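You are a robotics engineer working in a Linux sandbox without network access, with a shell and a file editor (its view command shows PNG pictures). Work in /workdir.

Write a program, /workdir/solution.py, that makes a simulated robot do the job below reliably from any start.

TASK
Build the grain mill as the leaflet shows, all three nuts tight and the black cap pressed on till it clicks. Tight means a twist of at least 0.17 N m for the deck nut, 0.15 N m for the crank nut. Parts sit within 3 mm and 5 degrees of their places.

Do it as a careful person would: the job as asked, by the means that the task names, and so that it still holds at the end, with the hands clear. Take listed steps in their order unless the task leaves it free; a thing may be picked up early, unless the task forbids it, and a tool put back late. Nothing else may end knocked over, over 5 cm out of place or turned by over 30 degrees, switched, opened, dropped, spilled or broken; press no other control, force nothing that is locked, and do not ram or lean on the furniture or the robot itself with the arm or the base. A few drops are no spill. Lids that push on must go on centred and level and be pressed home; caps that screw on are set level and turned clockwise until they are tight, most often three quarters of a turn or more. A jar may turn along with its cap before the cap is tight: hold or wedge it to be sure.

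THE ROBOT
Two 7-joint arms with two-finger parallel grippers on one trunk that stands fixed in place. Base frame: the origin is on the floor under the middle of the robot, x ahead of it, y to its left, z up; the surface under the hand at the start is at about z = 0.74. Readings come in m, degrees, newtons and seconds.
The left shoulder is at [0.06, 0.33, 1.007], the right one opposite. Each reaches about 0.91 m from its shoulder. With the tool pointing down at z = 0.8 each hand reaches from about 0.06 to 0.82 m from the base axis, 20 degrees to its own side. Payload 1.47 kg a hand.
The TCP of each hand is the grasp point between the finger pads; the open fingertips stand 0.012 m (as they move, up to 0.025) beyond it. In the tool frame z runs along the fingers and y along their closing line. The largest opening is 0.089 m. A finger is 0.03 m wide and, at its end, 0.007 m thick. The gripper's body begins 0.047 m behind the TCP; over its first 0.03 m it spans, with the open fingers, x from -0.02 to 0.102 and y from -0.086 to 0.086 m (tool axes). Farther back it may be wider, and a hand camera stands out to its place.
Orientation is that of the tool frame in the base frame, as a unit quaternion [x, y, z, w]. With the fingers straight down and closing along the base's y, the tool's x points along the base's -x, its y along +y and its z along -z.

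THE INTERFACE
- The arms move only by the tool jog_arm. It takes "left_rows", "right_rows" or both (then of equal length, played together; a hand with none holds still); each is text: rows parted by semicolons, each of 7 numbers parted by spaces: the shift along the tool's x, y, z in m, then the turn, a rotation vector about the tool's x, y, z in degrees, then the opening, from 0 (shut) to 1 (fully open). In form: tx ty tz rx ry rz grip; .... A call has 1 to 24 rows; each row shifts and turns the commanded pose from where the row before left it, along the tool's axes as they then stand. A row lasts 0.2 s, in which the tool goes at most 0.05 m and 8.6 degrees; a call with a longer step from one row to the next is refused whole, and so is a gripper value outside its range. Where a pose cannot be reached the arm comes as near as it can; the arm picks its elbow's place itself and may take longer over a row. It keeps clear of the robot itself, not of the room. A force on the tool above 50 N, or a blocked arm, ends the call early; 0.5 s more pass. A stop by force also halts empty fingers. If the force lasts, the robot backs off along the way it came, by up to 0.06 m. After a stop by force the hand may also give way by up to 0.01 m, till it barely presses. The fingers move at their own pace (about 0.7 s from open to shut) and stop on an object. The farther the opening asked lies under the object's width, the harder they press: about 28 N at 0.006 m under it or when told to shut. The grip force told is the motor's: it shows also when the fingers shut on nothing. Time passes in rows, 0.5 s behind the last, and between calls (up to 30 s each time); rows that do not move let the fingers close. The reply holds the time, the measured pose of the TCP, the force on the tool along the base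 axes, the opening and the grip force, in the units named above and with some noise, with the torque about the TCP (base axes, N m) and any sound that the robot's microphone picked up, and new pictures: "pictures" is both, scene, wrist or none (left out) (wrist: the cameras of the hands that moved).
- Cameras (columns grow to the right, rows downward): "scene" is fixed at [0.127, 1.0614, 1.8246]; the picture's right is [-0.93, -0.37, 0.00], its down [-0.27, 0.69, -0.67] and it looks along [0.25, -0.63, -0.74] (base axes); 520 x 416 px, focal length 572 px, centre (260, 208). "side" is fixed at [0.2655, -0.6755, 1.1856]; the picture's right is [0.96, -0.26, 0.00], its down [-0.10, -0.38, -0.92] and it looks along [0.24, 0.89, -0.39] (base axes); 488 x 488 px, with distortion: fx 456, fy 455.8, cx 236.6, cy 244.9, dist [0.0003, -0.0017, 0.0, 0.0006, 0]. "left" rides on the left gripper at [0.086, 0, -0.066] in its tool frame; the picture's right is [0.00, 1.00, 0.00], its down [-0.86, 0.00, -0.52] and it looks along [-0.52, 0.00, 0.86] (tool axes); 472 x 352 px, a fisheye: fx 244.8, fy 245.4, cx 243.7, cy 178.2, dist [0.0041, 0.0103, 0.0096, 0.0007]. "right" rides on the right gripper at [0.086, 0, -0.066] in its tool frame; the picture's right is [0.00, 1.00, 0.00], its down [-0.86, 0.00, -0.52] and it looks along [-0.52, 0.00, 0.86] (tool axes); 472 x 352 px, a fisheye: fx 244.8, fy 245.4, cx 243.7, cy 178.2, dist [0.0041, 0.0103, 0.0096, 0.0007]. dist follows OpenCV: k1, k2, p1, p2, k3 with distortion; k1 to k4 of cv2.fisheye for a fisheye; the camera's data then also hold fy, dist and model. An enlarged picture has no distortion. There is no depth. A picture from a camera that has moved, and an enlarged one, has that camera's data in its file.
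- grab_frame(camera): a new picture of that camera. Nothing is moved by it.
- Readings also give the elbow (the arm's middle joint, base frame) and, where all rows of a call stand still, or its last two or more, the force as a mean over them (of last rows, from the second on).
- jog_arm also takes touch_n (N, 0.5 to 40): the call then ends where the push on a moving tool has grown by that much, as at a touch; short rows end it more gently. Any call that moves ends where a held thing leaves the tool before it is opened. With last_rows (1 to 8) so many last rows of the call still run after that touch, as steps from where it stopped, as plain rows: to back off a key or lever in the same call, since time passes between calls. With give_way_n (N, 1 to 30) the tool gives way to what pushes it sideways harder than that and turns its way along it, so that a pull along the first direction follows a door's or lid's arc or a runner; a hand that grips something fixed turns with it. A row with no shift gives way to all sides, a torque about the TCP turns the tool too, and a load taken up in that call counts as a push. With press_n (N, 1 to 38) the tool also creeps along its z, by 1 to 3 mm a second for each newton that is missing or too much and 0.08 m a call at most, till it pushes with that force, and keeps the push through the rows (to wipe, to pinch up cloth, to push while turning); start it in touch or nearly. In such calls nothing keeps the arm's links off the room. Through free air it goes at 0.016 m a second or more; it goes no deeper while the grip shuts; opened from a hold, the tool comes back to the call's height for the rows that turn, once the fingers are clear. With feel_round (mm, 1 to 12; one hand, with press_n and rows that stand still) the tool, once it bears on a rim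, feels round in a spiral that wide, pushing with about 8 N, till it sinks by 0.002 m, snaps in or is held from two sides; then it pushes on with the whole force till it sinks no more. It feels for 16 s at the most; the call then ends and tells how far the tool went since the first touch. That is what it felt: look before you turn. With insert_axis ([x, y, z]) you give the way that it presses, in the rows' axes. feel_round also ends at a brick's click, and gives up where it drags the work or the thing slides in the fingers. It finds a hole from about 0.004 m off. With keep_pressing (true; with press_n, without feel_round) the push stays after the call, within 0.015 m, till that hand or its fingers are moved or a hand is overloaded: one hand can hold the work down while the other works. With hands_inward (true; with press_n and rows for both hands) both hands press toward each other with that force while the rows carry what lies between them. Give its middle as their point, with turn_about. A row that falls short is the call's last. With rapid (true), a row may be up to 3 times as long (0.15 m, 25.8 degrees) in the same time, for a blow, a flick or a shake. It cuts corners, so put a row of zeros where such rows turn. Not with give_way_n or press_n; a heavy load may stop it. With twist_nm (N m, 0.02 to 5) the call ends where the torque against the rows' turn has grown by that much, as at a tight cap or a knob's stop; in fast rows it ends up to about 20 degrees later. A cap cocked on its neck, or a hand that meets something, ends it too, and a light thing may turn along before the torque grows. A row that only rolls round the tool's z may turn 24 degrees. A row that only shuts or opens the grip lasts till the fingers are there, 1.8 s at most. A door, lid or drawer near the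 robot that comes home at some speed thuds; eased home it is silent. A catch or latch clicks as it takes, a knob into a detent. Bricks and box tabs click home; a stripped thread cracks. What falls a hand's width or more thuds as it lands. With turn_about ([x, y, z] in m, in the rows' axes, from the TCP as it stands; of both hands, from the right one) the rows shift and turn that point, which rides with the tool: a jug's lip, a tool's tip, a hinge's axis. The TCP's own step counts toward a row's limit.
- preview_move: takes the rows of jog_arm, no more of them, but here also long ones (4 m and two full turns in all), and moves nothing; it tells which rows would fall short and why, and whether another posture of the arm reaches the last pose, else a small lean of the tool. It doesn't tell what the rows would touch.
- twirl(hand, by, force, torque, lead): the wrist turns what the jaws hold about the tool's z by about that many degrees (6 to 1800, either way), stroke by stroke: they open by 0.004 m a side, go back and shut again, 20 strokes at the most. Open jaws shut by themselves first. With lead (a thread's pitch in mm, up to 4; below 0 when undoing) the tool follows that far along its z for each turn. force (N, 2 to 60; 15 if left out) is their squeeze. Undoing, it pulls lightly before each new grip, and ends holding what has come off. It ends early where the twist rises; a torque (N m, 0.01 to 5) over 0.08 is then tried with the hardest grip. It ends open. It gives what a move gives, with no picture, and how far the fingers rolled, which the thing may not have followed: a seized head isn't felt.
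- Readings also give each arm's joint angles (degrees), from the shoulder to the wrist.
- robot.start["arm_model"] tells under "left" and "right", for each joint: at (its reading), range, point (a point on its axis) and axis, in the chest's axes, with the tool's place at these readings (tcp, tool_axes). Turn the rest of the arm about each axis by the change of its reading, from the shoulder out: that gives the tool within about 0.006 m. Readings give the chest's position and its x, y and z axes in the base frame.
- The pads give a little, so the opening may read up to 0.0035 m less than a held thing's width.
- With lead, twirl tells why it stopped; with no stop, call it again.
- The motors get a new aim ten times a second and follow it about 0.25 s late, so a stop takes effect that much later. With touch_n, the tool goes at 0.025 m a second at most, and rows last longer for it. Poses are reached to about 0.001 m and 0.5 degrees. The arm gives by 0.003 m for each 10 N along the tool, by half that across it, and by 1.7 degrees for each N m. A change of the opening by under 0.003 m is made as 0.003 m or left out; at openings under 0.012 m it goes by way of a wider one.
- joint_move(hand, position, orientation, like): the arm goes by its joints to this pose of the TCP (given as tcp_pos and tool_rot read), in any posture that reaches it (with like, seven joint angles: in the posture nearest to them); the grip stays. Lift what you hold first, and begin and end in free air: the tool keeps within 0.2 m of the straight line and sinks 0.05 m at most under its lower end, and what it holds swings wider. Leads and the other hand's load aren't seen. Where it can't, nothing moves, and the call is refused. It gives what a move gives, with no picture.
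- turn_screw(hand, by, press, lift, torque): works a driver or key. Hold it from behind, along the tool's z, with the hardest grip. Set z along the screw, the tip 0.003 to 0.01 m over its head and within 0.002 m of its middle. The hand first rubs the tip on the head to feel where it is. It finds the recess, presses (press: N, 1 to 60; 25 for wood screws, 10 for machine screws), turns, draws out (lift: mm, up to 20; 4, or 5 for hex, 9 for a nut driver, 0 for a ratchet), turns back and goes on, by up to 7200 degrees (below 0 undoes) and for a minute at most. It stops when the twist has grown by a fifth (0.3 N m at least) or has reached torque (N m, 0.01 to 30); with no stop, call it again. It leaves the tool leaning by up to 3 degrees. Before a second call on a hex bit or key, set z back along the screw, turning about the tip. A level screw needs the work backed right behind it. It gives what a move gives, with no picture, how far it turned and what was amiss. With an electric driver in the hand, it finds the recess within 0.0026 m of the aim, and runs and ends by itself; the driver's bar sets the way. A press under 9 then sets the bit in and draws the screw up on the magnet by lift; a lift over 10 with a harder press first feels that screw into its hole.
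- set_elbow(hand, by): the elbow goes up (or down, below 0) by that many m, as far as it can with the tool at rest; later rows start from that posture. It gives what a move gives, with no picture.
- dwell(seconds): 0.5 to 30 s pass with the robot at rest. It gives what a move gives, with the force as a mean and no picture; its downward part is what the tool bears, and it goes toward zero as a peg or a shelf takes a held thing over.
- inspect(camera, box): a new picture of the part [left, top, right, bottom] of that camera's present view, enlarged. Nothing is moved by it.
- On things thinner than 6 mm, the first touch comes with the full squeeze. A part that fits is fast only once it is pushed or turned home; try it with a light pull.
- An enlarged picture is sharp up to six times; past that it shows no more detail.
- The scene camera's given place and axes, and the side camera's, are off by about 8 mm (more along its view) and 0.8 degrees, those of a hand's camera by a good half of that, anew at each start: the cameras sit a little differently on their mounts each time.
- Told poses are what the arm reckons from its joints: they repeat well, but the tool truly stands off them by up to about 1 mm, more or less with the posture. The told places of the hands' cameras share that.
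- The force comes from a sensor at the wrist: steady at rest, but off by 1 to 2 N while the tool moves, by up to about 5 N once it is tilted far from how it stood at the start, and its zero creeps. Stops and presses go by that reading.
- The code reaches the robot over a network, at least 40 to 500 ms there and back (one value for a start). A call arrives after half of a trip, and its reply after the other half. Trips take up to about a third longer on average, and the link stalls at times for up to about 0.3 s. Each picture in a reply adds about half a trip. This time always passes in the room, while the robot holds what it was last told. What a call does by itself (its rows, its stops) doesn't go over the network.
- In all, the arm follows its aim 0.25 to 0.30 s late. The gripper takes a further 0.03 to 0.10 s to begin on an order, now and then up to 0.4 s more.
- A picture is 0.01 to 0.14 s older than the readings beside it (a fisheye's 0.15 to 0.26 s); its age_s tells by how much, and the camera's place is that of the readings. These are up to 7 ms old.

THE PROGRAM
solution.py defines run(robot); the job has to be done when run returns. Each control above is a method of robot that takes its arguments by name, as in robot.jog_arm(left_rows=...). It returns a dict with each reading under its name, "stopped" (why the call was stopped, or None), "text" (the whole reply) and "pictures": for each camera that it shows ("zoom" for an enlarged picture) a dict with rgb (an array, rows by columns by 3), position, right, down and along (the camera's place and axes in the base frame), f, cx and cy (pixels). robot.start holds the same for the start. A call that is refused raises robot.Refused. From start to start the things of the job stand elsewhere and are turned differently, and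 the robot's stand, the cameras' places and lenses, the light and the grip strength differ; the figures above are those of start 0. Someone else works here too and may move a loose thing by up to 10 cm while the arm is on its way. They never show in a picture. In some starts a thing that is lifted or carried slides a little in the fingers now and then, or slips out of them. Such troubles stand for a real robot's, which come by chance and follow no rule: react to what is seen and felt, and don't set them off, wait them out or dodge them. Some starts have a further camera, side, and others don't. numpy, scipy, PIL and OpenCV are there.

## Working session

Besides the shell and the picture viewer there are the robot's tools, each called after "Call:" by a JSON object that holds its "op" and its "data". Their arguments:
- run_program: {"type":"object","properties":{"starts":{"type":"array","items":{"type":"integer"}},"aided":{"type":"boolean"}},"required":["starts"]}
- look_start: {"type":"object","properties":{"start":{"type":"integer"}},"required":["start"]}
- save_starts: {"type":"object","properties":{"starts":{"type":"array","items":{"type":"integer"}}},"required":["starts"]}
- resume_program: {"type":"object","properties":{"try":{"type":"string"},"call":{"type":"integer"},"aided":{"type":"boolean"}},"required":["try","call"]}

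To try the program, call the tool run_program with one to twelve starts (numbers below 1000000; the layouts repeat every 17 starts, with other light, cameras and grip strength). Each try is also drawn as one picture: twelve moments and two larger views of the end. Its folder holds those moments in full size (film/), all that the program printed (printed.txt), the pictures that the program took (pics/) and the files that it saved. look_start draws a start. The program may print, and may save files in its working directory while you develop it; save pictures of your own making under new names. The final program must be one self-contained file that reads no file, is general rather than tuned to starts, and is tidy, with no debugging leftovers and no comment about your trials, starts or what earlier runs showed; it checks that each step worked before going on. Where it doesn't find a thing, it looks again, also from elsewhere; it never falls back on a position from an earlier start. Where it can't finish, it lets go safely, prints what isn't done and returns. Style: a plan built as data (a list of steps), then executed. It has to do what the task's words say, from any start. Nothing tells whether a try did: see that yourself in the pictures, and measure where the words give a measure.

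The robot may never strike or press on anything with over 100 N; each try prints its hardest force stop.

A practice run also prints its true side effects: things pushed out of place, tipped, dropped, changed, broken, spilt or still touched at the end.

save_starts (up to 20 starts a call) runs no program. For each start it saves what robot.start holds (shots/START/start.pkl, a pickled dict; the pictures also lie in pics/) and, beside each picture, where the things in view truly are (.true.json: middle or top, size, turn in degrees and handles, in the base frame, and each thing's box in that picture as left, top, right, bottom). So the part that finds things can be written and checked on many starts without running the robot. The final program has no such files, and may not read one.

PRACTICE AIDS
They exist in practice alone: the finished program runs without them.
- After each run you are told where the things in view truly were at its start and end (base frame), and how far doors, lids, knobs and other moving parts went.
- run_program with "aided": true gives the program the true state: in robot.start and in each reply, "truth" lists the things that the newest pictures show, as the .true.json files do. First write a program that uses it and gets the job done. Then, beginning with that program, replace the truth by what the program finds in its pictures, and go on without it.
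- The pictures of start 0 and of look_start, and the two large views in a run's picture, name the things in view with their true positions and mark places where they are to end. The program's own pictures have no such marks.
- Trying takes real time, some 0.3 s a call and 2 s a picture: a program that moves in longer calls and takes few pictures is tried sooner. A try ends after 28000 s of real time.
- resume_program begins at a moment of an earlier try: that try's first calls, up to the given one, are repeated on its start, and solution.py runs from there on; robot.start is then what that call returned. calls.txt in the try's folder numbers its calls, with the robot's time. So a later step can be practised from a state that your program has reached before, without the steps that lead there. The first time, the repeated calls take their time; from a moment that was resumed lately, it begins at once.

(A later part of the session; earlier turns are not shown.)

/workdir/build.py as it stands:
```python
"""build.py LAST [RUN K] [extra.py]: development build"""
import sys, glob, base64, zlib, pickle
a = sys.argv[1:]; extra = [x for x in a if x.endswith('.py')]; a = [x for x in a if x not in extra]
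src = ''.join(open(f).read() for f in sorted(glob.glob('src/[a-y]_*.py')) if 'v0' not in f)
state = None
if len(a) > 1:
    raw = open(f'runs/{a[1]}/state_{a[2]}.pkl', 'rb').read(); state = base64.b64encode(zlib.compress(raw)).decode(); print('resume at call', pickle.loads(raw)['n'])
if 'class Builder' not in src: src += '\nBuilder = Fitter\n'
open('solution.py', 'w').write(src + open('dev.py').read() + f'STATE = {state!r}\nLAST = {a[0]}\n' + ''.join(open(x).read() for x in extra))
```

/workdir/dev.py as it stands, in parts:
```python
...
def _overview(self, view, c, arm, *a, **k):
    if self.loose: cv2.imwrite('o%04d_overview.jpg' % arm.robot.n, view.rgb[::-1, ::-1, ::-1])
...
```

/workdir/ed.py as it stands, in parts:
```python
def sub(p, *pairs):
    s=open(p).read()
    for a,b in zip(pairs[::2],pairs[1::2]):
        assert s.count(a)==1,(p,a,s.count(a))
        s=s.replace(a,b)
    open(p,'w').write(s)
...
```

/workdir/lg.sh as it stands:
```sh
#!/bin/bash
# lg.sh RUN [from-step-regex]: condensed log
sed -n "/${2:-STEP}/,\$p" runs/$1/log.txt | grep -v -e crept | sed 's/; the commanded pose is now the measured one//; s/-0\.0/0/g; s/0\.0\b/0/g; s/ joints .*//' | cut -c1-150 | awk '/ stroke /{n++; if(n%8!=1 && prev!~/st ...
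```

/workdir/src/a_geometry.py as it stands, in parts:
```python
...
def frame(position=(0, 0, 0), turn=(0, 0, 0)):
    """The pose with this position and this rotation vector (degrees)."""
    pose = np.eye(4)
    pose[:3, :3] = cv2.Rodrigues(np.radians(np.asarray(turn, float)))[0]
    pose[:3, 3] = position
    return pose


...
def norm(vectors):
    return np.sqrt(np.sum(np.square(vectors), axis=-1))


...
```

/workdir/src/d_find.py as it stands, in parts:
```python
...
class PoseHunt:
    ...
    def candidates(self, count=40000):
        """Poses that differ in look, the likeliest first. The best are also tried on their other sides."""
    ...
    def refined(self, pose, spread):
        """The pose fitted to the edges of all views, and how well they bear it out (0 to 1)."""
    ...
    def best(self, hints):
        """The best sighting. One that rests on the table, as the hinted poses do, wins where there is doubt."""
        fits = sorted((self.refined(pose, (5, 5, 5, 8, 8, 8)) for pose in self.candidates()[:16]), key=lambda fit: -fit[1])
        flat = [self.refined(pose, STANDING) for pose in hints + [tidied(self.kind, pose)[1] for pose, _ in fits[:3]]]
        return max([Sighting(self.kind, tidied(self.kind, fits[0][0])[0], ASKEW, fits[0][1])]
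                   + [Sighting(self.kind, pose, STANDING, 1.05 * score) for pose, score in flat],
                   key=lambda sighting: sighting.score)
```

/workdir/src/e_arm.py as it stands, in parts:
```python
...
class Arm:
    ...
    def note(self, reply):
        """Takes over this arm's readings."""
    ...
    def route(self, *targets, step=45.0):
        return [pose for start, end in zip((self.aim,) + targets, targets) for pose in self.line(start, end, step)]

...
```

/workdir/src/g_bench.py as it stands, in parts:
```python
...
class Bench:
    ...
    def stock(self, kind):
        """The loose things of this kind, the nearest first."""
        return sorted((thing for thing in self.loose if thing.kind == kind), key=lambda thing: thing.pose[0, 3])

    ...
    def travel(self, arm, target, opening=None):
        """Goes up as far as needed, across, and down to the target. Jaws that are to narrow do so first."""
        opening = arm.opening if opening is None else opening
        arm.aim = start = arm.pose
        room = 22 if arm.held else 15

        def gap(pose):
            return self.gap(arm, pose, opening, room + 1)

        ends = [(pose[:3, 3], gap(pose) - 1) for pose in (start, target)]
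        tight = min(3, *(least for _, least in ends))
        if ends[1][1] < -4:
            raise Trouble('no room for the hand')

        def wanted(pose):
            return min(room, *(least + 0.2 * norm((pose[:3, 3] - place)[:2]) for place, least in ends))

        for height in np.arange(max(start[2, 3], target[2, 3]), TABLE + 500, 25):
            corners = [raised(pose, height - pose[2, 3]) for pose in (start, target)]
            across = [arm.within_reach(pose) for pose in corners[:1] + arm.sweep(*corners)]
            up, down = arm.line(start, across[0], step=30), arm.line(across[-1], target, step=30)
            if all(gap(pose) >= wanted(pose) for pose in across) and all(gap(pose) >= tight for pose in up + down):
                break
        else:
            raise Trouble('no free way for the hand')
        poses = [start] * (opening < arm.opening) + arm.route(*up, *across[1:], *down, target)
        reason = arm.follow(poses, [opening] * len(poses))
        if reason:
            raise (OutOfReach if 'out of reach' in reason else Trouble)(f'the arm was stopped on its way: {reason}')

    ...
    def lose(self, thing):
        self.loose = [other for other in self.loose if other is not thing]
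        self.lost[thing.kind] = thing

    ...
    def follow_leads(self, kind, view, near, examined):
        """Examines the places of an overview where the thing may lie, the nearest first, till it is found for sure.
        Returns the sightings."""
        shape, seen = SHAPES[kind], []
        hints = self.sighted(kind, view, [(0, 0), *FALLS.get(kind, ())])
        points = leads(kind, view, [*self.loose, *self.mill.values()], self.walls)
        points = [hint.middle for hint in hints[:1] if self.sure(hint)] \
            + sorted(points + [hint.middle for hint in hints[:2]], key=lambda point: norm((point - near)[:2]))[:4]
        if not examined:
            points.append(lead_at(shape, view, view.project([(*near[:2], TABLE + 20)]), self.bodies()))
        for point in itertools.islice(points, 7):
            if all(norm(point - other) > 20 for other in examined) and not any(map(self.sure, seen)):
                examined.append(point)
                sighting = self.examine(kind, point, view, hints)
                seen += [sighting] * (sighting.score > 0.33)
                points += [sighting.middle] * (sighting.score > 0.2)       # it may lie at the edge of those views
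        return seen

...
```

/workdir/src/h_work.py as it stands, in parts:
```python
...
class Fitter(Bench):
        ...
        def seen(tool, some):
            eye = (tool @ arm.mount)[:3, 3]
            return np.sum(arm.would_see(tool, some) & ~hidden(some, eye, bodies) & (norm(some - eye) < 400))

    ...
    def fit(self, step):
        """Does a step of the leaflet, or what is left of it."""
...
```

```bash
cd /workdir && python - <<'E'
from ed import *
sub('src/g_bench.py', '''        poses = [start] * (opening < arm.opening) + arm.route(''', '''        poses = [start] * int(opening < arm.opening) + arm.route(''',
'''                seen += [sighting] * (sighting.score > 0.33)
                points += [sighting.middle] * (sighting.score > 0.2)       # it may lie at the edge of those views
''', '''                if sighting.score > 0.33:
                    seen.append(sighting)
                if sighting.score > 0.2:            # it may lie at the edge of those views
                    points.append(sighting.middle)
''')
sub('src/d_find.py', '''        fits = sorted((self.refined(pose, (5, 5, 5, 8, 8, 8)) for pose in self.candidates()[:16]), key=lambda fit: -fit[1])
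''', '''        fits = [self.refined(pose, (5, 5, 5, 8, 8, 8)) for pose in self.candidates()[:16]]
        fits.sort(key=lambda fit: -fit[1])
''')
E
grep -n '\] \* \|\] \*(' src/*.py | cut -c1-170; python build.py 1 056_start46 0; cat src/f_plan.py
```

```text
src/c_vision.py:77:        power = self.strength(pixels[:, None] + offsets[None, :, None] * normals[:, None], normals)
src/c_vision.py:98:            probes = start[test, None] + steps[..., None] * along[test, None]
src/c_vision.py:234:    priors = np.concatenate([[4.0] * 3, [0.5] * 3, [30, 30, 0.5, 0.1, 0.1, 10]])
src/c_vision.py:235:    arm_scatter = np.diag(np.square([0.35] * 3 + [0.06] * 3))
src/d_find.py:128:    footprint = extent[0] * extent[1]
src/d_find.py:142:    for blob in blobs(masks[paint], 0.15 * footprint, 2.5 * footprint + extent[0] * extent[2]):
src/d_find.py:254:    COARSE = [(800, 18, 1.0, 10)] * 3 + [(400, 10, 0.8, 8)] * 4 + [(200, 6, 0.6, 5)] * 4
src/d_find.py:255:    FINE = [(400, 10, 0.8, 8)] * 4 + [(200, 6, 0.6, 5)] * 3 + [(100, 3, 0.6, 3)] * 5
src/d_find.py:298:            edges = np.sum(view.edge_maps(slack)[direction, y, x] * facing, 1) / (facing.sum(1) + 1)
src/d_find.py:324:        sides = Rotation.concatenate([Rotation.create_group('O')] * 2)
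src/d_find.py:325:        turns, middles = self.climb(Rotation.concatenate([*(turns[i] * sides for i in range(4)), turns]),
src/e_arm.py:38:    return unit(UP - tool[2, 1] * tool[:3, 1])
src/e_arm.py:131:        from_trunk = norm(tools[..., :2, 3] - WRIST_TO_TCP * tools[..., :2, 2] - self.shoulder[:2] * (1, -0.45))
src/e_arm.py:166:        openings = openings or [self.opening] * len(poses)
src/e_arm.py:232:        return rays[:, :2] * (bent / np.maximum(off, 1e-9))[:, None] * [self.lens['f'], self.lens['fy']] \
src/g_bench.py:127:        poses = [start] * int(opening < arm.opening) + arm.route(*up, *across[1:], *down, target)
src/g_bench.py:128:        reason = arm.follow(poses, [opening] * len(poses))
src/h_work.py:340:        rests = [(0, 0)] * (thing.kind != 'spindle') + FALLS.get(thing.kind, [])
src/h_work.py:483:        return arm.move(*first, moved(start, seat[:3, 2] * way), step=min(0.6 * push, 3), touch_n=push) is not None
src/i_finish.py:40:        return self.arm.follow(poses, [opening] * len(poses), **options)
src/i_finish.py:138:        helper.follow([helper.aim] * 6, press_n=3, insert_axis=(-helper.pose[2, :3]).tolist(), keep_pressing=True)
resume at call 59


# ----------------------------------------------------------------------------
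# The plan
# ----------------------------------------------------------------------------

ALL_ROUND = tuple(range(0, 360, 15))
ENDWISE = (0, 180)
CROSSWISE = (90, 270)
FOURFOLD = ENDWISE + CROSSWISE
EIGHTFOLD = ALL_ROUND[::3]


@dataclass(frozen=True)
class Grip:
    """A way to hold a part."""
    width: float
    low: float                  # height of the pads' lowest corner
    bearings: tuple = ALL_ROUND
    at: tuple = (0, 0)
    broad: bool = False         # the pads lie on faces, and not along a line
    spare: float = 12.0         # opening beyond the width on the way in
    leans: tuple = (0, 10, 20, 30, 40, 50)
    cost: float = 0.0
    rest: np.ndarray = field(default_factory=frame)     # the part's pose in the frame that these measures hold for

    def tool(self, bearing, lean):
        """The tool's pose in the part's frame."""
        tip = finger_reach(self.width)
        touch = (0, 0, tip - 10) if self.broad else (-14 * math.sqrt(min(lean / 40, 1)), 0, tip)
        tool = tool_pose((0, 0, 0), bearing, lean)
        x, y, _ = apply(tool, touch)
        lowest = apply(tool, (-PAD_HALF_WIDTH, 0, tip))[2]
        return inverse(self.rest) @ moved(tool, (self.at[0] - x, self.at[1] - y, self.low - lowest))

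    def holds(self):
        return np.array([self.tool(bearing, lean) for lean in self.leans for bearing in self.bearings])


@dataclass(frozen=True)
class Pinch:
    """A rough way to hold a part that lies askew or hemmed in: across one of its axes, from any side."""
    width: float
    axis: str
    spots: list
    turns: tuple = (0,)         # the turns about the part's z that give more such spots
    spare, cost = 12.0, 2.0

    def holds(self):
        across = {'x': spin(z=90), 'y': frame(), 'z': spin(x=90)}[self.axis]
        tools = np.array([spin(y=roll) @ spin(z=flip) @ shift(x=along, z=4 - finger_reach(self.width))
                          for roll in ALL_ROUND for flip in ENDWISE for along in (0, -11, 11)])
        return np.vstack([spin(z=turn) @ frame(spot) @ across @ tools for turn in self.turns for spot in self.spots])


@dataclass(frozen=True)
class Righting:
    """A way in which a part lies after a fall, and how to hold it so that leaning the hand stands it up again."""
    tipped: float               # the angle of its axis as it lies
    width: float
    spot: tuple                 # where it is gripped
    touch: tuple                # where that spot comes on the pads: along the tool's x, and back from the tips
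    take_lean: float
    put_lean: float = 60.0
    side: float = 0.0           # how it is turned about its axis
    either_end: bool = False    # its two ends are alike
    spare, cost = 12.0, 0.0

    @property
    def holds(self):
        along, back = self.touch
        return np.array([tool_pose(self.spot, -self.side, self.tipped + self.take_lean)
                         @ shift(x=-along, z=back - finger_reach(self.width))])

    @property
    def drop(self):
        """How far above the table it may be let go."""
        return 12 if self.tipped > 135 else 0

    def lying(self, shape):
        return resting(shape, self.tipped, self.side)

    def let_go(self, shape):
        """The part's pose when it is let go; it drops the rest of the way by itself."""
        return resting(shape, self.tipped + self.take_lean - self.put_lean, self.side)

    def carrying(self, shape):
        """A grip on the same spot, to move the part as it lies."""
        x, y, z = apply(self.lying(shape), self.spot)
        bearings = ALL_ROUND if self.tipped == 180 else ENDWISE
        return Grip(self.width, max(z - 7, 1), bearings, (x, y), cost=2, rest=self.lying(shape))


RIGHTINGS = {
    'plain panel': [Righting(90, 85.6, (0, 0, 52), (13, 2), -25, 65, side=90, either_end=True)],
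    'notched panel': [Righting(90, 85.6, (0, 0, 52), (13, 2), -25, 65, side=90)],
    'drawer': [Righting(90, 7.7, (0, -37.15, 52), (0, 8), -30, side=side) for side in ENDWISE]
              + [Righting(156.6, 72, (0, 5, 10), (8, 5), -30, side=270)],
    'bridge': [Righting(90, 22, (0, 0, 17), (-13, 5), 0, side=90)],
    'spindle': [Righting(92.7, 7.8, (0, 0, 82), (12, 2.5), -25)],
    'gap ring': [Righting(90, 21, (0, 0, 3.5), (-11, 5), 0, either_end=True)],
    'cone burr': [Righting(107, 30, (0, 0, 8), (-8, 5), -10), Righting(180, 34, (0, 0, 2), (4, 7), -25)],
    'ring burr': [Righting(73, 58, (0, 0, 22.5), (-4, 6), -13), Righting(180, 47.8, (0, 0, 7), (8, 5), -30)],
    'deck nut': [Righting(90, 22.4, (0, 0, 6), (-11, 5), 0, either_end=True)],
    'hopper': [Righting(180, 40, (0, 0, 4), (12, 2), -30)],
    'sleeve': [Righting(90, 17.9, (0, 0, 34), (8, 4), -30, either_end=True)],
    'crank': [Righting(96, 6.9, (72.3, 0, 34), (13, 2.5), -30, side=side) for side in CROSSWISE]
             + [Righting(153.5, 11.7, (32, 0, 5), (8, 4), -30, side=180)],
    'crank nut': [Righting(90, 25.4, (0, 0, 5.5), (-11, 5), 0, either_end=True)],
    'crank grip': [Righting(90, 25, (0, 0, 18), (0, 4), -28, either_end=True)],
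    'cap': [Righting(90, 16, (0, 0, 5.5), (-11, 5), 0), Righting(180, 16, (0, 0, 5), (4, 3), -20)],
}
HOPPER_TIPPED = 53.3            # on its side it is too wide to grip, so it is pushed back onto its foot
FALLS = {kind: [(way.tipped, way.side) for way in ways] for kind, ways in RIGHTINGS.items()}
FALLS['hopper'].append((HOPPER_TIPPED, 0))

PANEL_GRIPS = [Grip(7.8, 50, ENDWISE, broad=True), Grip(85.6, 58, CROSSWISE, broad=True, cost=1.5)]

GRIPS = {
    'plain panel': PANEL_GRIPS,
    'notched panel': PANEL_GRIPS,
    'drawer': [Grip(7.7, 45, ENDWISE, (0, -37.15), broad=True), Grip(73, 52, CROSSWISE, (0, -37.15), cost=2)],
    'bridge': [Grip(22, 2, ENDWISE, broad=True), Grip(22, 12.5, cost=1)],
    'spindle': [Grip(7.8, 75, FOURFOLD, broad=True, spare=20)],
    'gap ring': [Grip(21, 1)],
    'cone burr': [Grip(25.6, 11.7, FOURFOLD, spare=18, leans=(0,))],
    'deck': [Grip(39, 1, ENDWISE, (0, 40.5 * s), spare=10) for s in (-1, 1)]
            + [Grip(39, 1, CROSSWISE, (40.5 * s, 0), spare=10) for s in (-1, 1)],
    'ring burr': [Grip(58, 19)],
    'deck nut': [Grip(22.4, 2.5)],
    'hopper': [Grip(27, 32, (340, 0, 20, 160, 180, 200))],
    'sleeve': [Grip(17.9, 34)],
    'crank': [Grip(11.7, 1.5, ENDWISE, (32, 0), broad=True), Grip(6.9, 20, at=(72.3, 0), broad=True, cost=1)],
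    'crank nut': [Grip(25.4, 2.5)],
    'crank grip': [Grip(25, 8)],
    'cap': [Grip(16, 2)],
}

HALF_ROUND, ROUND = ALL_ROUND[:12:2], ALL_ROUND[::2]
PANEL_PINCHES = [Pinch(7.8, 'y', [(0, 0, 14), (0, 0, 60), (30, 0, 12), (30, 0, 37), (30, 0, 62)], ENDWISE),
                 Pinch(73.8, 'z', [(26, 0, 36.9)], ENDWISE), Pinch(85.6, 'x', [(0, 0, z) for z in (12, 37, 62)])]

PINCHES = {
    'plain panel': PANEL_PINCHES,
    'notched panel': PANEL_PINCHES,
    'drawer': [Pinch(7.7, 'y', [(x, -37.15, z) for x in (-24, 0, 24) for z in (44, 60)]),
               Pinch(4.8, 'x', [(x, y, 18) for x in (-33.6, 33.6) for y in (-10, 25)]),
               Pinch(4.7, 'y', [(0, 54.35, 18)]), Pinch(72, 'x', [(0, y, 15) for y in (-15, 10, 40)])],
    'bridge': [Pinch(22, 'y', [(0, 0, 8), (30, 0, 6)], ENDWISE), Pinch(11.5, 'z', [(32, 0, 5.75)], ENDWISE)],
    'spindle': [Pinch(7.8, axis, [(0, 0, z) for z in (2, 42, 65, 90, 105)]) for axis in 'xy'],
    'gap ring': [Pinch(21, 'y', [(0, 0, 3.5)], HALF_ROUND), Pinch(7, 'z', [(0, 0, 3.5)])],
    'cone burr': [Pinch(30, 'y', [(0, 0, 8)], HALF_ROUND), Pinch(21, 'z', [(0, 0, 10.5)])],
    'deck': [Pinch(12, 'z', [(42, 0, 6), (42, 42, 6)], FOURFOLD)],
    'ring burr': [Pinch(58, 'y', [(0, 0, 22.5)], HALF_ROUND), Pinch(47.8, 'y', [(0, 0, 7)], HALF_ROUND),
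                  Pinch(27, 'z', [(15, 0, 13.5)], FOURFOLD)],
    'deck nut': [Pinch(22.4, 'y', [(0, 0, 6)], HALF_ROUND), Pinch(12, 'z', [(0, 0, 6)])],
    'hopper': [Pinch(6.6, 'y', [(0, 43.7, 43)], ROUND), Pinch(40, 'y', [(0, 0, 4)], HALF_ROUND)],
    'sleeve': [Pinch(17.9, 'y', [(0, 0, 12), (0, 0, 38)], HALF_ROUND), Pinch(50, 'z', [(0, 0, 25)])],
    'crank': [Pinch(11.7, 'y', [(36, 0, 5.8)]), Pinch(8, 'z', [(36, 0, 5.8)]),
              *(Pinch(6.9, axis, [(72.3, 0, 36)]) for axis in 'xy')],
    'crank nut': [Pinch(25.4, 'y', [(0, 0, 5.5)], HALF_ROUND), Pinch(11, 'z', [(0, 0, 5.5)])],
    'crank grip': [Pinch(25, 'y', [(0, 0, 15)], HALF_ROUND), Pinch(30, 'z', [(0, 0, 15)])],
    'cap': [Pinch(16, 'y', [(0, 0, 5.5)], HALF_ROUND), Pinch(14, 'z', [(0, 0, 7)])],
}


@dataclass(frozen=True)
class Step:
    """A part comes down onto its guide, to its place in the guide's frame."""
    name: str
    kind: str
    guide: str
    place: tuple
    turns: tuple = ALL_ROUND    # the headings, against the guide's, that are as good as each other
    slide: float = 0.0          # how far above its place it may be let go, to slide home in its guide
    through: tuple = ()         # a part whose middle it has to pass as well, and from what height on down
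    hook: float = 0.0           # the height at which its tabs meet the notches
    nudge: float = 0.0          # how far it is pushed along the guide's x, to take up its play
    push: float = 5.0           # N, at which lowering stops
    wiggle: float = 0.6         # how far it is turned to and fro if it does not go in
    short: float = 0.0          # how far above its place it is let go, to be screwed or pressed home
    twist: float = 0.0          # N m, for a nut
    finish: str = ''


STEPS = [
    Step('back panel', 'plain panel', 'base', (0, 48, 18.5), ENDWISE, slide=50),
    Step('left panel', 'notched panel', 'base', (-48, 0, 18.5), CROSSWISE, slide=50, nudge=-2),
    Step('right panel', 'notched panel', 'base', (48, 0, 18.5), CROSSWISE, slide=50, nudge=2),
    Step('drawer', 'drawer', 'base', (0, -14.2, 18), (0,), slide=30),
    Step('bridge', 'bridge', 'base', (0, 0, 53), ENDWISE, slide=15, hook=35.4, push=3),
    Step('spindle', 'spindle', 'bridge', (0, 0, 3), FOURFOLD),
    Step('gap ring', 'gap ring', 'spindle', (0, 0, 21), slide=45),
    Step('cone burr', 'cone burr', 'spindle', (0, 0, 28), FOURFOLD, slide=35, wiggle=5),
    Step('deck', 'deck', 'base', (0, 0, 93), ENDWISE, slide=16),
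    Step('ring burr', 'ring burr', 'deck', (0, 0, -6), slide=10),
    Step('front deck nut', 'deck nut', 'deck', (-48, -48, 12), short=6.4, twist=0.17, finish='tighten_deck_nut'),
    Step('back deck nut', 'deck nut', 'deck', (48, 48, 12), short=6.4, twist=0.17, finish='tighten_deck_nut'),
    Step('hopper', 'hopper', 'ring burr', (0, 0, 20), ENDWISE),
    Step('sleeve', 'sleeve', 'spindle', (0, 0, 49), slide=20, through=('hopper', 51)),
    Step('crank', 'crank', 'spindle', (0, 0, 99), FOURFOLD, wiggle=5),
    Step('crank nut', 'crank nut', 'spindle', (0, 0, 111), short=6.4, twist=0.15, finish='tighten_crank_nut'),
    Step('crank grip', 'crank grip', 'crank', (72.3, 0, 12)),
    Step('cap', 'cap', 'crank', (72.3, 0, 42), push=3, short=4, finish='press_cap'),
]
```

Call:
{"op": "resume_program", "data": {"try": "056_start46", "call": 59}}

```text
start 46: the program ran to its end; ended at 155 s after 31 calls; force stops 0; side effects: none; picture: runs/061_start46/film.png
truly, at the start (base frame, m): mill base middle [0.621, 0.039, 0.798], turned -85.0 degrees; notched side panel middle [0.658, 0.362, 0.783], turned -106.0 degrees; plain back panel middle [0.692, 0.353, 0.783], turned -106.0 degrees; notched side panel middle [0.727, 0.343, 0.783], turned -106.0 degrees; meal drawer middle [0.667, 0.206, 0.776], turned 30.0 degrees; spindle bridge middle [0.529, 0.222, 0.75], turned -78.0 degrees; square spindle middle [0.668, -0.115, 0.806], turned -85.0 degrees; gap ring middle [0.737, -0.041, 0.743], turned 50.0 degrees; cone burr middle [0.428, -0.295, 0.75], turned -165.0 degrees; bearing sleeve middle [0.507, -0.157, 0.765], turned -75.0 degrees; mill deck middle [0.41, 0.223, 0.746], turned -88.0 degrees; ring burr middle [0.532, -0.224, 0.753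], turned 143.0 degrees; copper hopper middle [0.684, -0.249, 0.762], turned 107.0 degrees; mill crank middle [0.391, 0.046, 0.766], turned -34.0 degrees; crank grip middle [0.474, -0.026, 0.755], turned 93.0 degrees; deck nut middle [0.477, 0.128, 0.746], turned 144.0 degrees
truly, at the end (base frame, m): mill base middle [0.621, 0.039, 0.798], turned -85.0 degrees; notched side panel middle [0.658, 0.362, 0.783], turned -106.0 degrees; plain back panel middle [0.669, 0.043, 0.795], turned 95.0 degrees; notched side panel middle [0.727, 0.343, 0.783], turned -106.0 degrees; meal drawer middle [0.667, 0.206, 0.776], turned 30.0 degrees; spindle bridge middle [0.529, 0.222, 0.75], turned -78.0 degrees; square spindle middle [0.668, -0.115, 0.806], turned -85.0 degrees; gap ring middle [0.737, -0.041, 0.743], turned 50.0 degrees; cone burr middle [0.428, -0.295, 0.75], turned -165.0 degrees; bearing sleeve middle [0.507, -0.157, 0.765], turned -75.0 degrees; mill deck middle [0.41, 0.223, 0.746], turned -88.0 degrees; ring burr middle [0.532, -0.224, 0.753], turned 143.0 degrees; copper hopper middle [0.684, -0.249, 0.762], turned 107.0 degrees; mill crank middle [0.391, 0.046, 0.766], turned -34.0 degrees; crank grip middle [0.474, -0.026, 0.755], turned 93.0 degrees; deck nut middle [0.477, 0.128, 0.746], turned 144.0 degrees
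```

```bash
cd /workdir && grep -n -A6 "DROP" runs/056_start36/log.txt | cut -c1-170 | head -30; grep STEP runs/056_start36/log.txt | tail -2; for r in runs/0[45]*_start*; do grep -H "^DROP" $r/log.txt 2>/dev/null | cut -c1-170; done
```

```text
182:DROP ring burr #365 at <476.2 -166.2 863.2|0.0 0.1> origin <476.8 -166.5 740.1|0.0 0.1> w 48.10
183-  #366 jaws 65.0 -> 64.8 F [0.1 0.3 0.0] joints [-2, 0, 23, 128, 0, 52, 6] [21, 0, 0, 128, 0, 52, 6]
184-  #369 look r ring burr sup 0.04 len 788 d [-1.8 7.2 0.1 0.0 -0.0 0.2]
185-TROUBLE fit the ring burr: the ring burr is no longer where it was
186-SEARCH ring burr
187-FOUND <568.5 -166.7 740.1|0.1 0.0>
188-  #381 crept [0.2 0.0 0.4]
STEP 8 deck #320 cpu 55
STEP 9 ring burr #350 cpu 59
runs/041_start10/log.txt:DROP crank nut #714 at <610.1 -246.2 770.8|-0.2 0.2> origin <609.6 -245.8 740.4|-0.1 0.0> w 15.20
runs/041_start11/log.txt:DROP crank nut #812 at <743.3 -49.6 951.8|19.8 0.4> origin <832.6 -186.5 740.0|4.8 0.0> w 15.50
runs/041_start7/log.txt:DROP deck nut #483 at <711.4 175.9 769.1|0.0 0.0> origin <711.5 176.0 740.3|0.0 0.0> w 12.90
runs/042_start16/log.txt:DROP notched panel #107 at <653.5 303.0 777.4|84.9 0.1> origin <653.1 302.9 747.1|84.9 0.1> w 0.00
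runs/042_start16/log.txt:DROP deck #321 at <434.0 350.2 781.8|87.9 0.4> origin <433.8 350.2 752.0|88.1 0.4> w 29.20
runs/042_start5/log.txt:DROP cone burr #286 at <396.8 -40.8 770.7|110.9 0.1> origin <396.5 -40.7 740.1|110.9 0.1> w 15.10
runs/042_start5/log.txt:DROP crank #609 at <616.4 -201.6 982.4|-152.5 0.3> origin <616.8 -285.5 740.1|-176.8 0.1> w 0.00
runs/042_start7/log.txt:DROP plain panel #305 at <640.6 145.4 888.8|154.1 1.2> origin <740.1 369.1 747.2|116.9 0.4> w 0.00
runs/042_start8/log.txt:DROP cone burr #327 at <395.9 -230.1 855.2|79.0 0.6> origin <395.6 -230.0 739.9|79.3 0.1> w 15.10
runs/042_start8/log.txt:DROP deck nut #436 at <597.1 118.7 903.3|-8.6 0.2> origin <701.0 204.5 739.9|-0.8 0.0> w 12.70
runs/048_start1/log.txt:DROP plain panel #75 at <625.3 107.5 902.0|155.9 0.4> origin <673.1 363.7 746.3|99.8 0.1> w 0.00
runs/048_start11/log.txt:DROP hopper #530 at <529.0 -117.1 953.4|160.1 0.2> origin <528.1 -119.6 740.2|159.9 0.1> w 16.50
runs/048_start21/log.txt:DROP bridge #188 at <516.1 180.8 844.2|124.2 0.1> origin <515.5 180.8 739.7|124.4 0.1> w 11.70
runs/048_start27/log.txt:DROP deck #366 at <431.7 190.2 769.2|178.2 0.6> origin <432.4 190.7 739.5|178.0 0.1> w 29.30
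runs/048_start27/log.txt:DROP deck nut #516 at <538.6 124.8 868.9|0.2 0.2> origin <538.0 126.3 739.8|0.4 0.0> w 12.70
runs/053_start1/log.txt:DROP spindle #229 at <737.4 -138.0 851.7|16.5 0.8> origin <737.2 -137.3 745.1|16.8 0.2> w 0.00
runs/056_start1/log.txt:DROP hopper #562 at <748.3 -254.3 771.2|-0.3 0.1> origin <748.0 -254.6 740.0|-0.3 0.1> w 17.30
runs/056_start1/log.txt:DROP sleeve #608 at <547.3 158.2 874.9|2.2 0.3> origin <547.9 158.4 740.2|2.2 0.1> w 7.20
runs/056_start1/log.txt:DROP cap #805 at <484.3 -118.1 992.6|-31.0 0.3> origin <428.1 -182.5 740.0|-0.7 0.0> w 5.30
runs/056_start28/log.txt:DROP hopper #545 at <551.3 -65.2 943.4|164.9 0.2> origin <528.0 -120.2 740.0|159.9 0.1> w 16.90
runs/056_start36/log.txt:DROP ring burr #365 at <476.2 -166.2 863.2|0.0 0.1> origin <476.8 -166.5 740.1|0.0 0.1> w 48.10
runs/056_start46/log.txt:DROP plain panel #75 at <669.4 50.3 903.2|-81.5 0.0> origin <692.2 352.5 746.2|74.5 0.1> w 0.00
runs/057_start16/log.txt:DROP cone burr #75 at <542.0 -220.7 875.2|126.0 0.6> origin <534.5 -255.4 740.0|124.4 0.0> w 15.20
runs/057_start5/log.txt:DROP hopper #110 at <761.5 -285.3 770.5|134.1 0.1> origin <761.5 -285.6 740.5|134.1 0.1> w 16.70
runs/058_start2/log.txt:DROP crank grip #178 at <600.3 -432.8 842.7|6.8 0.2> origin <573.7 -459.6 739.7|-0.4 0.0> w 15.10
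runs/058_start4/log.txt:DROP crank #243 at <508.1 -273.7 860.3|76.0 0.4> origin <508.2 -273.3 740.0|75.9 0.2> w 0.00
```

```bash
cd /workdir && cat > x_after.py <<'E'

def before(bench, task):
    if FALLEN:
        kind, at, turn = FALLEN.pop(); robot = bench.arms[0].robot; robot.n = CALL
        for arm in bench.arms:
            arm.note(robot.start); arm.aim = arm.pose; arm.opening = arm.width
        thing = min(bench.stock(kind), key=lambda t: norm(t.pose[:2, 3] - ORIGIN)); thing.origin = thing.pose
        thing.pose = frame(at, (0, 0, turn)); bench.lose(thing)
E
echo "FALLEN, ORIGIN, CALL = [('plain panel', (669.4, 50.3, 903.2), -81.5)], (692, 352), 76" > x_case.py; python build.py 1 056_start46 0 x_after.py x_case.py
```

```text
resume at call 59
```

Call:
{"op": "resume_program", "data": {"try": "056_start46", "call": 76}}

```text
start 46: the program ran to its end; ended at 2275 s after 1180 calls; force stops 0; side effects: mill left is still touched; picture: runs/062_start46/film.png
truly, at the start (base frame, m): mill base middle [0.621, 0.039, 0.798], turned -85.0 degrees; notched side panel middle [0.658, 0.362, 0.783], turned -106.0 degrees; plain back panel middle [0.692, 0.353, 0.783], turned -106.0 degrees; notched side panel middle [0.727, 0.343, 0.783], turned -106.0 degrees; meal drawer middle [0.667, 0.206, 0.776], turned 30.0 degrees; spindle bridge middle [0.529, 0.222, 0.75], turned -78.0 degrees; square spindle middle [0.668, -0.115, 0.806], turned -85.0 degrees; gap ring middle [0.737, -0.041, 0.743], turned 50.0 degrees; cone burr middle [0.428, -0.295, 0.75], turned -165.0 degrees; bearing sleeve middle [0.507, -0.157, 0.765], turned -75.0 degrees; mill deck middle [0.41, 0.223, 0.746], turned -88.0 degrees; ring burr middle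 [0.532, -0.224, 0.753], turned 143.0 degrees; copper hopper middle [0.684, -0.249, 0.762], turned 107.0 degrees; mill crank middle [0.391, 0.046, 0.766], turned -34.0 degrees; crank grip middle [0.474, -0.026, 0.755], turned 93.0 degrees; deck nut middle [0.477, 0.128, 0.746], turned 144.0 degrees
truly, at the end (base frame, m): mill base middle [0.622, 0.039, 0.798], turned -85.0 degrees; notched side panel middle [0.669, 0.043, 0.803], turned 95.0 degrees; plain back panel middle [0.685, 0.043, 0.762], turned -175.0 degrees; notched side panel middle [0.725, 0.343, 0.783], turned -106.0 degrees; meal drawer middle [0.667, 0.206, 0.776], turned 30.0 degrees; spindle bridge middle [0.529, 0.222, 0.75], turned -78.0 degrees; square spindle middle [0.668, -0.115, 0.806], turned -85.0 degrees; gap ring middle [0.737, -0.041, 0.743], turned 50.0 degrees; cone burr middle [0.428, -0.295, 0.75], turned -165.0 degrees; bearing sleeve middle [0.507, -0.157, 0.765], turned -75.0 degrees; mill deck middle [0.41, 0.223, 0.746], turned -88.0 degrees; ring burr middle [0.532, -0.224, 0.753], turned 143.0 degrees; copper hopper middle [0.684, -0.249, 0.762], turned 107.0 degrees; mill crank middle [0.391, 0.046, 0.766], turned -34.0 degrees; crank grip middle [0.474, -0.026, 0.755], turned 93.0 degrees; deck nut middle [0.477, 0.128, 0.746], turned 144.0 degrees
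fit the back panel: no hand can get at the plain panel
fit the back panel: no hand can get at the plain panel
fit the back panel: the back panel does not go in
fit the back panel: the back panel does not go in
fit the back panel: the back panel does not go in
fit the back panel: no hand can get at the plain panel
fit the back panel: the back panel does not go in
fit the back panel: the back panel does not go in
fit the back panel: the back panel does not go in
fit the back panel: the back panel does not go in
FAILED AssertionError('gave up')
```

```bash
cd /workdir; ./lg.sh 062_start46 | grep -v -e ' lower ' -e 'stopped in' -e settle | cut -c1-140 | head -70
```

```text
STEP 0 back panel #59 cpu 1
  #77 jaws 22.7 -> 22.7 F [-0.3 0 0]
SEARCH plain panel
EXAMINED #92 plain panel [685.1 49.6 782.7] -> [671.0 42.9 776.1] tilt 0 0.27 
EXAMINED #102 plain panel [664.1 50.5 782.7] -> [674.9 50.3 792.2] tilt 5 0.30 askew
EXAMINED #117 plain panel [674.7 -202.4 806.7] -> [691.0 -229.5 797.1] tilt 75 0.19 askew
EXAMINED #134 plain panel [670.1 27.1 782.7] -> [673.7 42.4 774.6] tilt 0 0.32 
EXAMINED #144 plain panel [690.9 176.3 776.8] -> [690.8 176.9 775.4] tilt 0 0.38 
EXAMINED #154 plain panel [563.8 313.6 762.7] -> [545.3 350.9 746.0] tilt 89 0.45 
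EXAMINED #164 plain panel [550.1 378.9 762.7] -> [532.0 360.8 739.5] tilt 78 0.41 askew
EXAMINED #175 plain panel [545.3 350.9 746.0] -> [531.9 360.1 743.1] tilt 83 0.40 askew
EXAMINED #190 plain panel [656.8 -227.9 778.7] -> [680.1 -245.3 775.8] tilt 72 0.20 askew
EXAMINED #200 plain panel [644.3 -251.5 762.7] -> [675.8 -247.9 767.5] tilt 75 0.20 askew
EXAMINED #210 plain panel [680.1 -245.3 775.8] -> [683.7 -249.1 776.1] tilt 72 0.22 askew
EXAMINED #225 plain panel [681.8 357.9 744.0] -> [684.5 353.1 746.0] tilt 90 0.50 
FOUND <694.2 388.7 745.7|-7.2 89.5>
RELAY plain panel <694.2 388.7 745.7|-7.2 89.5>
RELAY no
MAKEROOM plain panel
RELAY rack <692.8 351.7 739.6|74.7 0.1>
RELAY no
LAYOUT plain panel <694.2 388.7 745.7|-7.2 89.5> cpu 100
LAYOUT False cpu 100
TROUBLE fit the back panel: no hand can get at the plain panel
SEARCH plain panel
EXAMINED #240 plain panel [546.0 385.7 777.0] -> [543.5 364.2 743.3] tilt 82 0.38 askew
EXAMINED #251 plain panel [540.3 355.6 762.7] -> [543.9 354.8 743.8] tilt 83 0.39 askew
EXAMINED #264 plain panel [679.2 353.3 782.7] -> [681.7 354.4 745.5] tilt 90 0.49 
FOUND <691.5 389.9 745.5|72.2 90>
RELAY plain panel <691.5 389.9 745.5|72.2 90>
RELAY no
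MAKEROOM plain panel
RELAY rack <692.8 351.7 739.6|74.7 0.1>
RELAY no
LAYOUT plain panel <691.5 389.9 745.5|72.2 90> cpu 124
LAYOUT False cpu 124
TROUBLE fit the back panel: no hand can get at the plain panel
SEARCH plain panel
EXAMINED #277 plain panel [545.6 385.4 777.0] -> [545.2 359.9 742.4] tilt 72 0.34 askew
EXAMINED #288 plain panel [540.3 355.4 762.7] -> [544.1 360.1 742.9] tilt 83 0.39 askew
EXAMINED #301 plain panel [676.5 354.5 782.7] -> [657.6 362.3 784.1] tilt 1 0.59 askew
FOUND <657.8 362.1 747.2|74.1 0.5>
  #304 look l plain panel sup 0.67 len 345 d [-0.5 0.4 -1.2 0.1 0.5 0.4]
  choose left w 7.80 lean 10 bearing 75 slide 0 at <657.3 362.4 746.0|74.6 0.2>
  #307 look l plain panel sup 0.67 len 345 d [0.2 0.2 0.4 0.3 -0.1 -0.1]
  #310 jaws 0 -> 8.0 F [-0.6 -0.5 0]
  #314 look l plain panel* sup 0.68 len 307 d [-0.2 0.4 0.4 -0.1 0 0.3]
  #318 look l base sup 0.63 len 2586 d [0.3 -0.3 -0.2 0 0 0]
  #321 look l plain panel* sup 0.63 len 348 d [-0.1 -0.2 0 -0.1 0.1 0.1]
  #328 look l plain panel* sup 0.60 len 349 d [-0.2 -0.3 0 -0.4 0.2 0]
  #343 look l plain panel* sup 0.60 len 187 d [-0.7 -0.6 0.3 -0.7 0.3 0.5]
  #356 look l plain panel* sup 0.62 len 238 d [0 -0.1 0.2 0.4 0.3 -0.3]
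  #373 look l plain panel* sup 0.66 len 261 d [0 -0.8 0.5 -0.5 0 -0.2]
  #386 look l plain panel* sup 0.64 len 237 d [-0.1 -0.7 0.1 -0.6 0.1 -0.2]
  #399 look l plain panel* sup 0.64 len 237 d [0 -0.1 0.2 -0.1 0 -0.2]
  #412 look l plain panel* sup 0.66 len 255 d [0.2 -0.5 0.2 -0.3 -0.2 0.3]
  #425 look l plain panel* sup 0.67 len 265 d [0.2 -0.3 -0.1 -0.4 -0.1 0.1]
  #438 look l plain panel* sup 0.67 len 277 d [-0.2 -0.6 0.1 -0.5 0.1 -0.2]
  #451 look l plain panel* sup 0.67 len 253 d [0.1 -0.5 0.3 -0.7 -0.1 0.2]
  #464 look l plain panel* sup 0.62 len 256 d [0.2 -0.2 0.1 0.7 0 0.1]
TROUBLE fit the back panel: the back panel does not go in
SETDOWN plain panel <657.5 362.6 746.5|74.5 0.1>
  #468 look l plain panel* sup 0.66 len 363 d [-1.3 -0.6 -0.5 0.9 0.7 -0.2]
  #474 jaws 15.0 -> 15.2 F [-0.6 -0.8 -0.4]
  #478 look l plain panel sup 0.67 len 343 d [-1.5 -0.1 -0.8 0 0 -0.2]
  choose left w 7.80 lean 10 bearing 74 slide 0 at <656.0 362.5 745.7|74.3 0.1>
  #481 look l plain panel sup 0.67 len 343 d [0.2 0.1 0.7 -0.1 0 0]
  #483 jaws 0 -> 8.0 F [-0.6 -0.5 -0.2]
  #487 look l plain panel* sup 0.67 len 310 d [0.1 0.3 0.6 0 -0.1 0.4]
  #491 look l base sup 0.64 len 2579 d [0.1 -0.1 0.2 0 0 0]
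```

View /workdir/runs/062_start46/film.png

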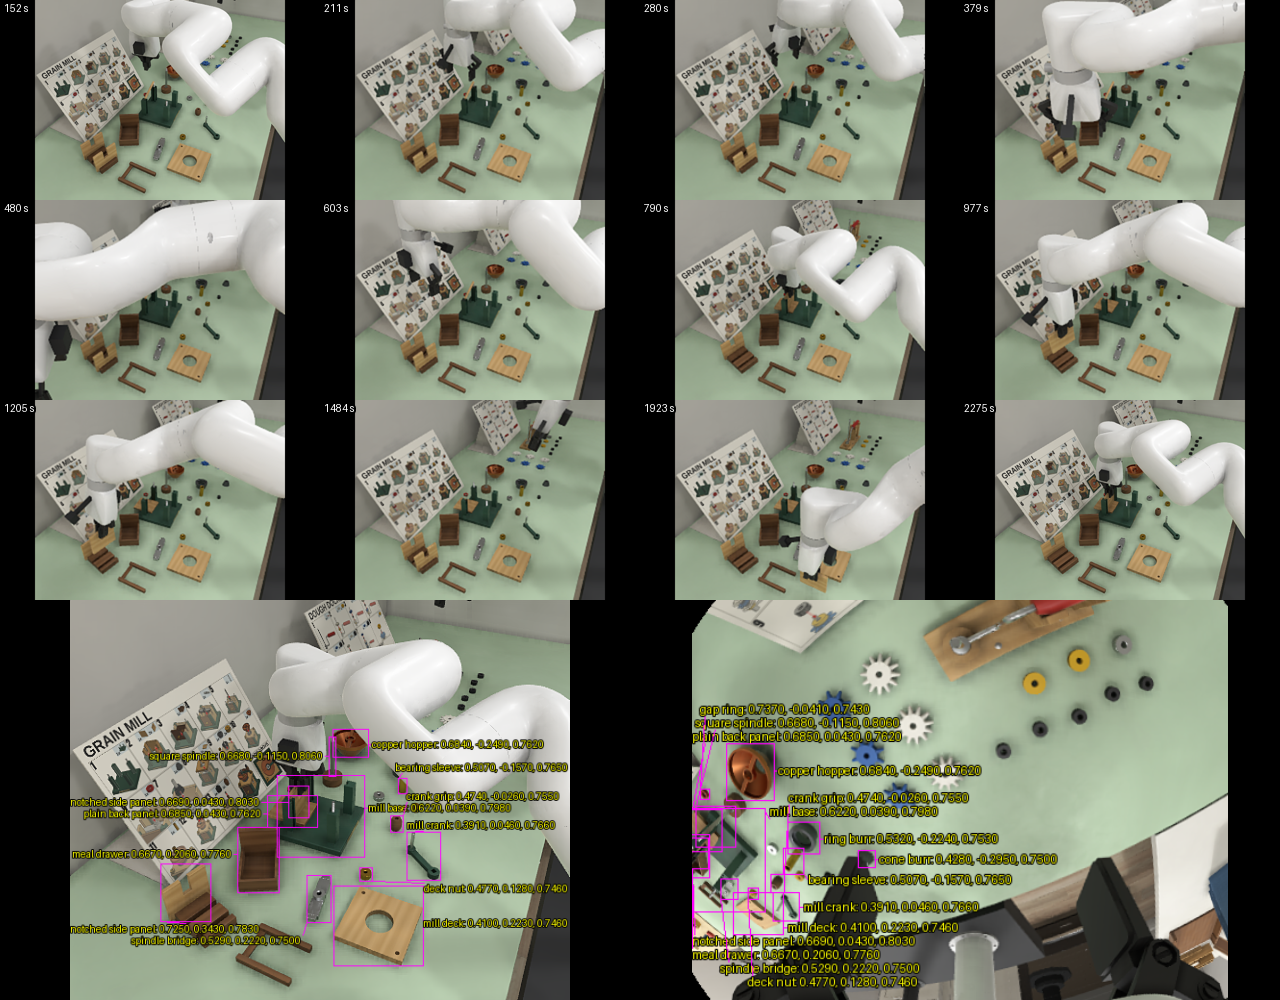

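```bash
cd /workdir && ls runs/062_start46 | head -30; python - <<'E'
import cv2, numpy as np, glob
fs = sorted(glob.glob('runs/062_start46/o0*_examine.jpg'))[:2] + sorted(glob.glob('runs/062_start46/o0*_overview.jpg'))[:1]
ims = [cv2.imread(f) for f in fs]
ims[-1] = np.hstack([cv2.resize(ims[-1], (400, 400)), np.zeros((400, 800, 3), np.uint8)])
cv2.imwrite('v/m.png', np.vstack(ims))
E
cat src/b_parts.py | sed -n 1,60p
```

```text
calls.txt
film
film.png
log.txt
looks.pkl
o0080_overview.jpg
o0092_examine.jpg
o0102_examine.jpg
o0107_overview.jpg
o0117_examine.jpg
o0122_overview.jpg
o0134_examine.jpg
o0144_examine.jpg
o0154_examine.jpg
o0164_examine.jpg
o0175_examine.jpg
o0180_overview.jpg
o0190_examine.jpg
o0200_examine.jpg
o0210_examine.jpg
o0215_overview.jpg
o0225_examine.jpg
o0230_overview.jpg
o0240_examine.jpg
o0251_examine.jpg
o0264_examine.jpg
o0267_overview.jpg
o0277_examine.jpg
o0288_examine.jpg
o0301_examine.jpg


# ----------------------------------------------------------------------------
# The kit and the gripper, in millimetres. A part's origin is in its underside.
# ----------------------------------------------------------------------------

def base_shape():
    """Plate, grooved posts and studs; the drawer's side is -y."""
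    z = (17, 93)
    solids = [Box(74.7, 74.7, (0, 17))]
    for s in (-1, 1):
        inner, groove, outer = (38.1 * s, 43.6 * s), (43.6 * s, 52.5 * s), (52.5 * s, 58 * s)
        solids += [Box(inner, (-58, -38.1), z), Box(groove, (-58, -43.6), z), Box(outer, (-58, -38.1), z),
                   Box(inner, (38.1, 43.6), z), Box(outer, (38.1, 43.6), z),
                   Box((43.6 * s, 58 * s), (43.6, 52.5), z), Box((38.1 * s, 58 * s), (52.5, 58), z),
                   *lathe((93, 3), (116, 3), (117, 2), x=48 * s, y=48 * s)]
    return Shape(solids, pitch=2.0)


def panel_boxes(notched, y=0.0, z=0.0):
    faces = (y - 3.9, y + 3.9)
    if not notched:
        return [Box(42.8, faces, (z, z + 73.8))]
    return [Box(8.55, faces, (z, z + 38.4))] + [Box((8.55 * s, 42.8 * s), faces, (z, z + 73.8)) for s in (-1, 1)]


def bridge_shape():
    solids = [Cone(0, 19.9, 11)]
    for s in (-1, 1):
        solids += [Box((8.5 * s, 43.3 * s), 10.55, (0, 11.5)), Box((43.3 * s, 51.7 * s), 7.55, (3.9, 11.5))]
    return Shape(solids, [Cone(2, 29, 4.3), Cone(18.9, 19.9, 4.3, 5.3)], pitch=1.2)


def hopper_shape():
    return Shape(lathe((0, 20), (7.2, 20), (36.2, 47), (44, 47)),
                 lathe((0, 17.2), (7.2, 17.2), (36.2, 43.5), (44, 43.5))
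                 + [Cone(-20, 70, 17.1), Cone(22, 70, 30), Cone(31, 70, 38.2), Cone(36.3, 70, 43.4)],
                 [Cone(36, 44, 13.5)] + [Box((12 * s, 45 * s), 4, (39, 44)) for s in (-1, 1)], bore(36, 44, 9.35, 1.0))


def nut_shape(height, radius):
    knurl = Cone(1.2, height - 1.2, radius + 0.3)
    return Shape([Cone(0, height, radius), knurl], bore(0, height, 3.4, 0.65), pitch=0.7)


SHAPES = {
    'base': base_shape(),
    'plain panel': Shape(panel_boxes(False)),
    'notched panel': Shape(panel_boxes(True)),
    'drawer': Shape([Box(36.5, (-41, -33.3), (0, 71.8)), Box(36, (-33.3, 56.7), (0, 29.4)),
                     Box(5, (-56.3, -41), (19, 29))],
                    [Box(31.2, (-33.3, 52), (3.7, 29.4)), Box(31.2, (-33.3, 52), (3.7, 40))]),
    'bridge': bridge_shape(),
    'spindle': Shape([Cone(0, 18, 4), Cone(18, 21, 8), Box(3.88, 3.88, (21, 109.5)),
                      *lathe((109.5, 2.9), (121, 2.9), (122, 2))], pitch=1.0),
    'gap ring': Shape([Cone(0, 7, 10.5)], bore(0, 7, 6.08, 0.7), pitch=0.7),
    'cone burr': Shape([Cone(0, 21, 17.5, 11.05)], square_hole(0, 21, 4.45), pitch=0.7),
    'deck': Shape([Box(60.1, 60.1, (0, 12))],
                  bore(0, 12, 24.4) + bore(0, 12, 3.55, x=48, y=48) + bore(0, 12, 3.55, x=-48, y=-48)),
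    'ring burr': Shape(lathe((0, 22.6), (1.3, 23.9), (18, 23.9), (18, 29), (27, 29)),
```

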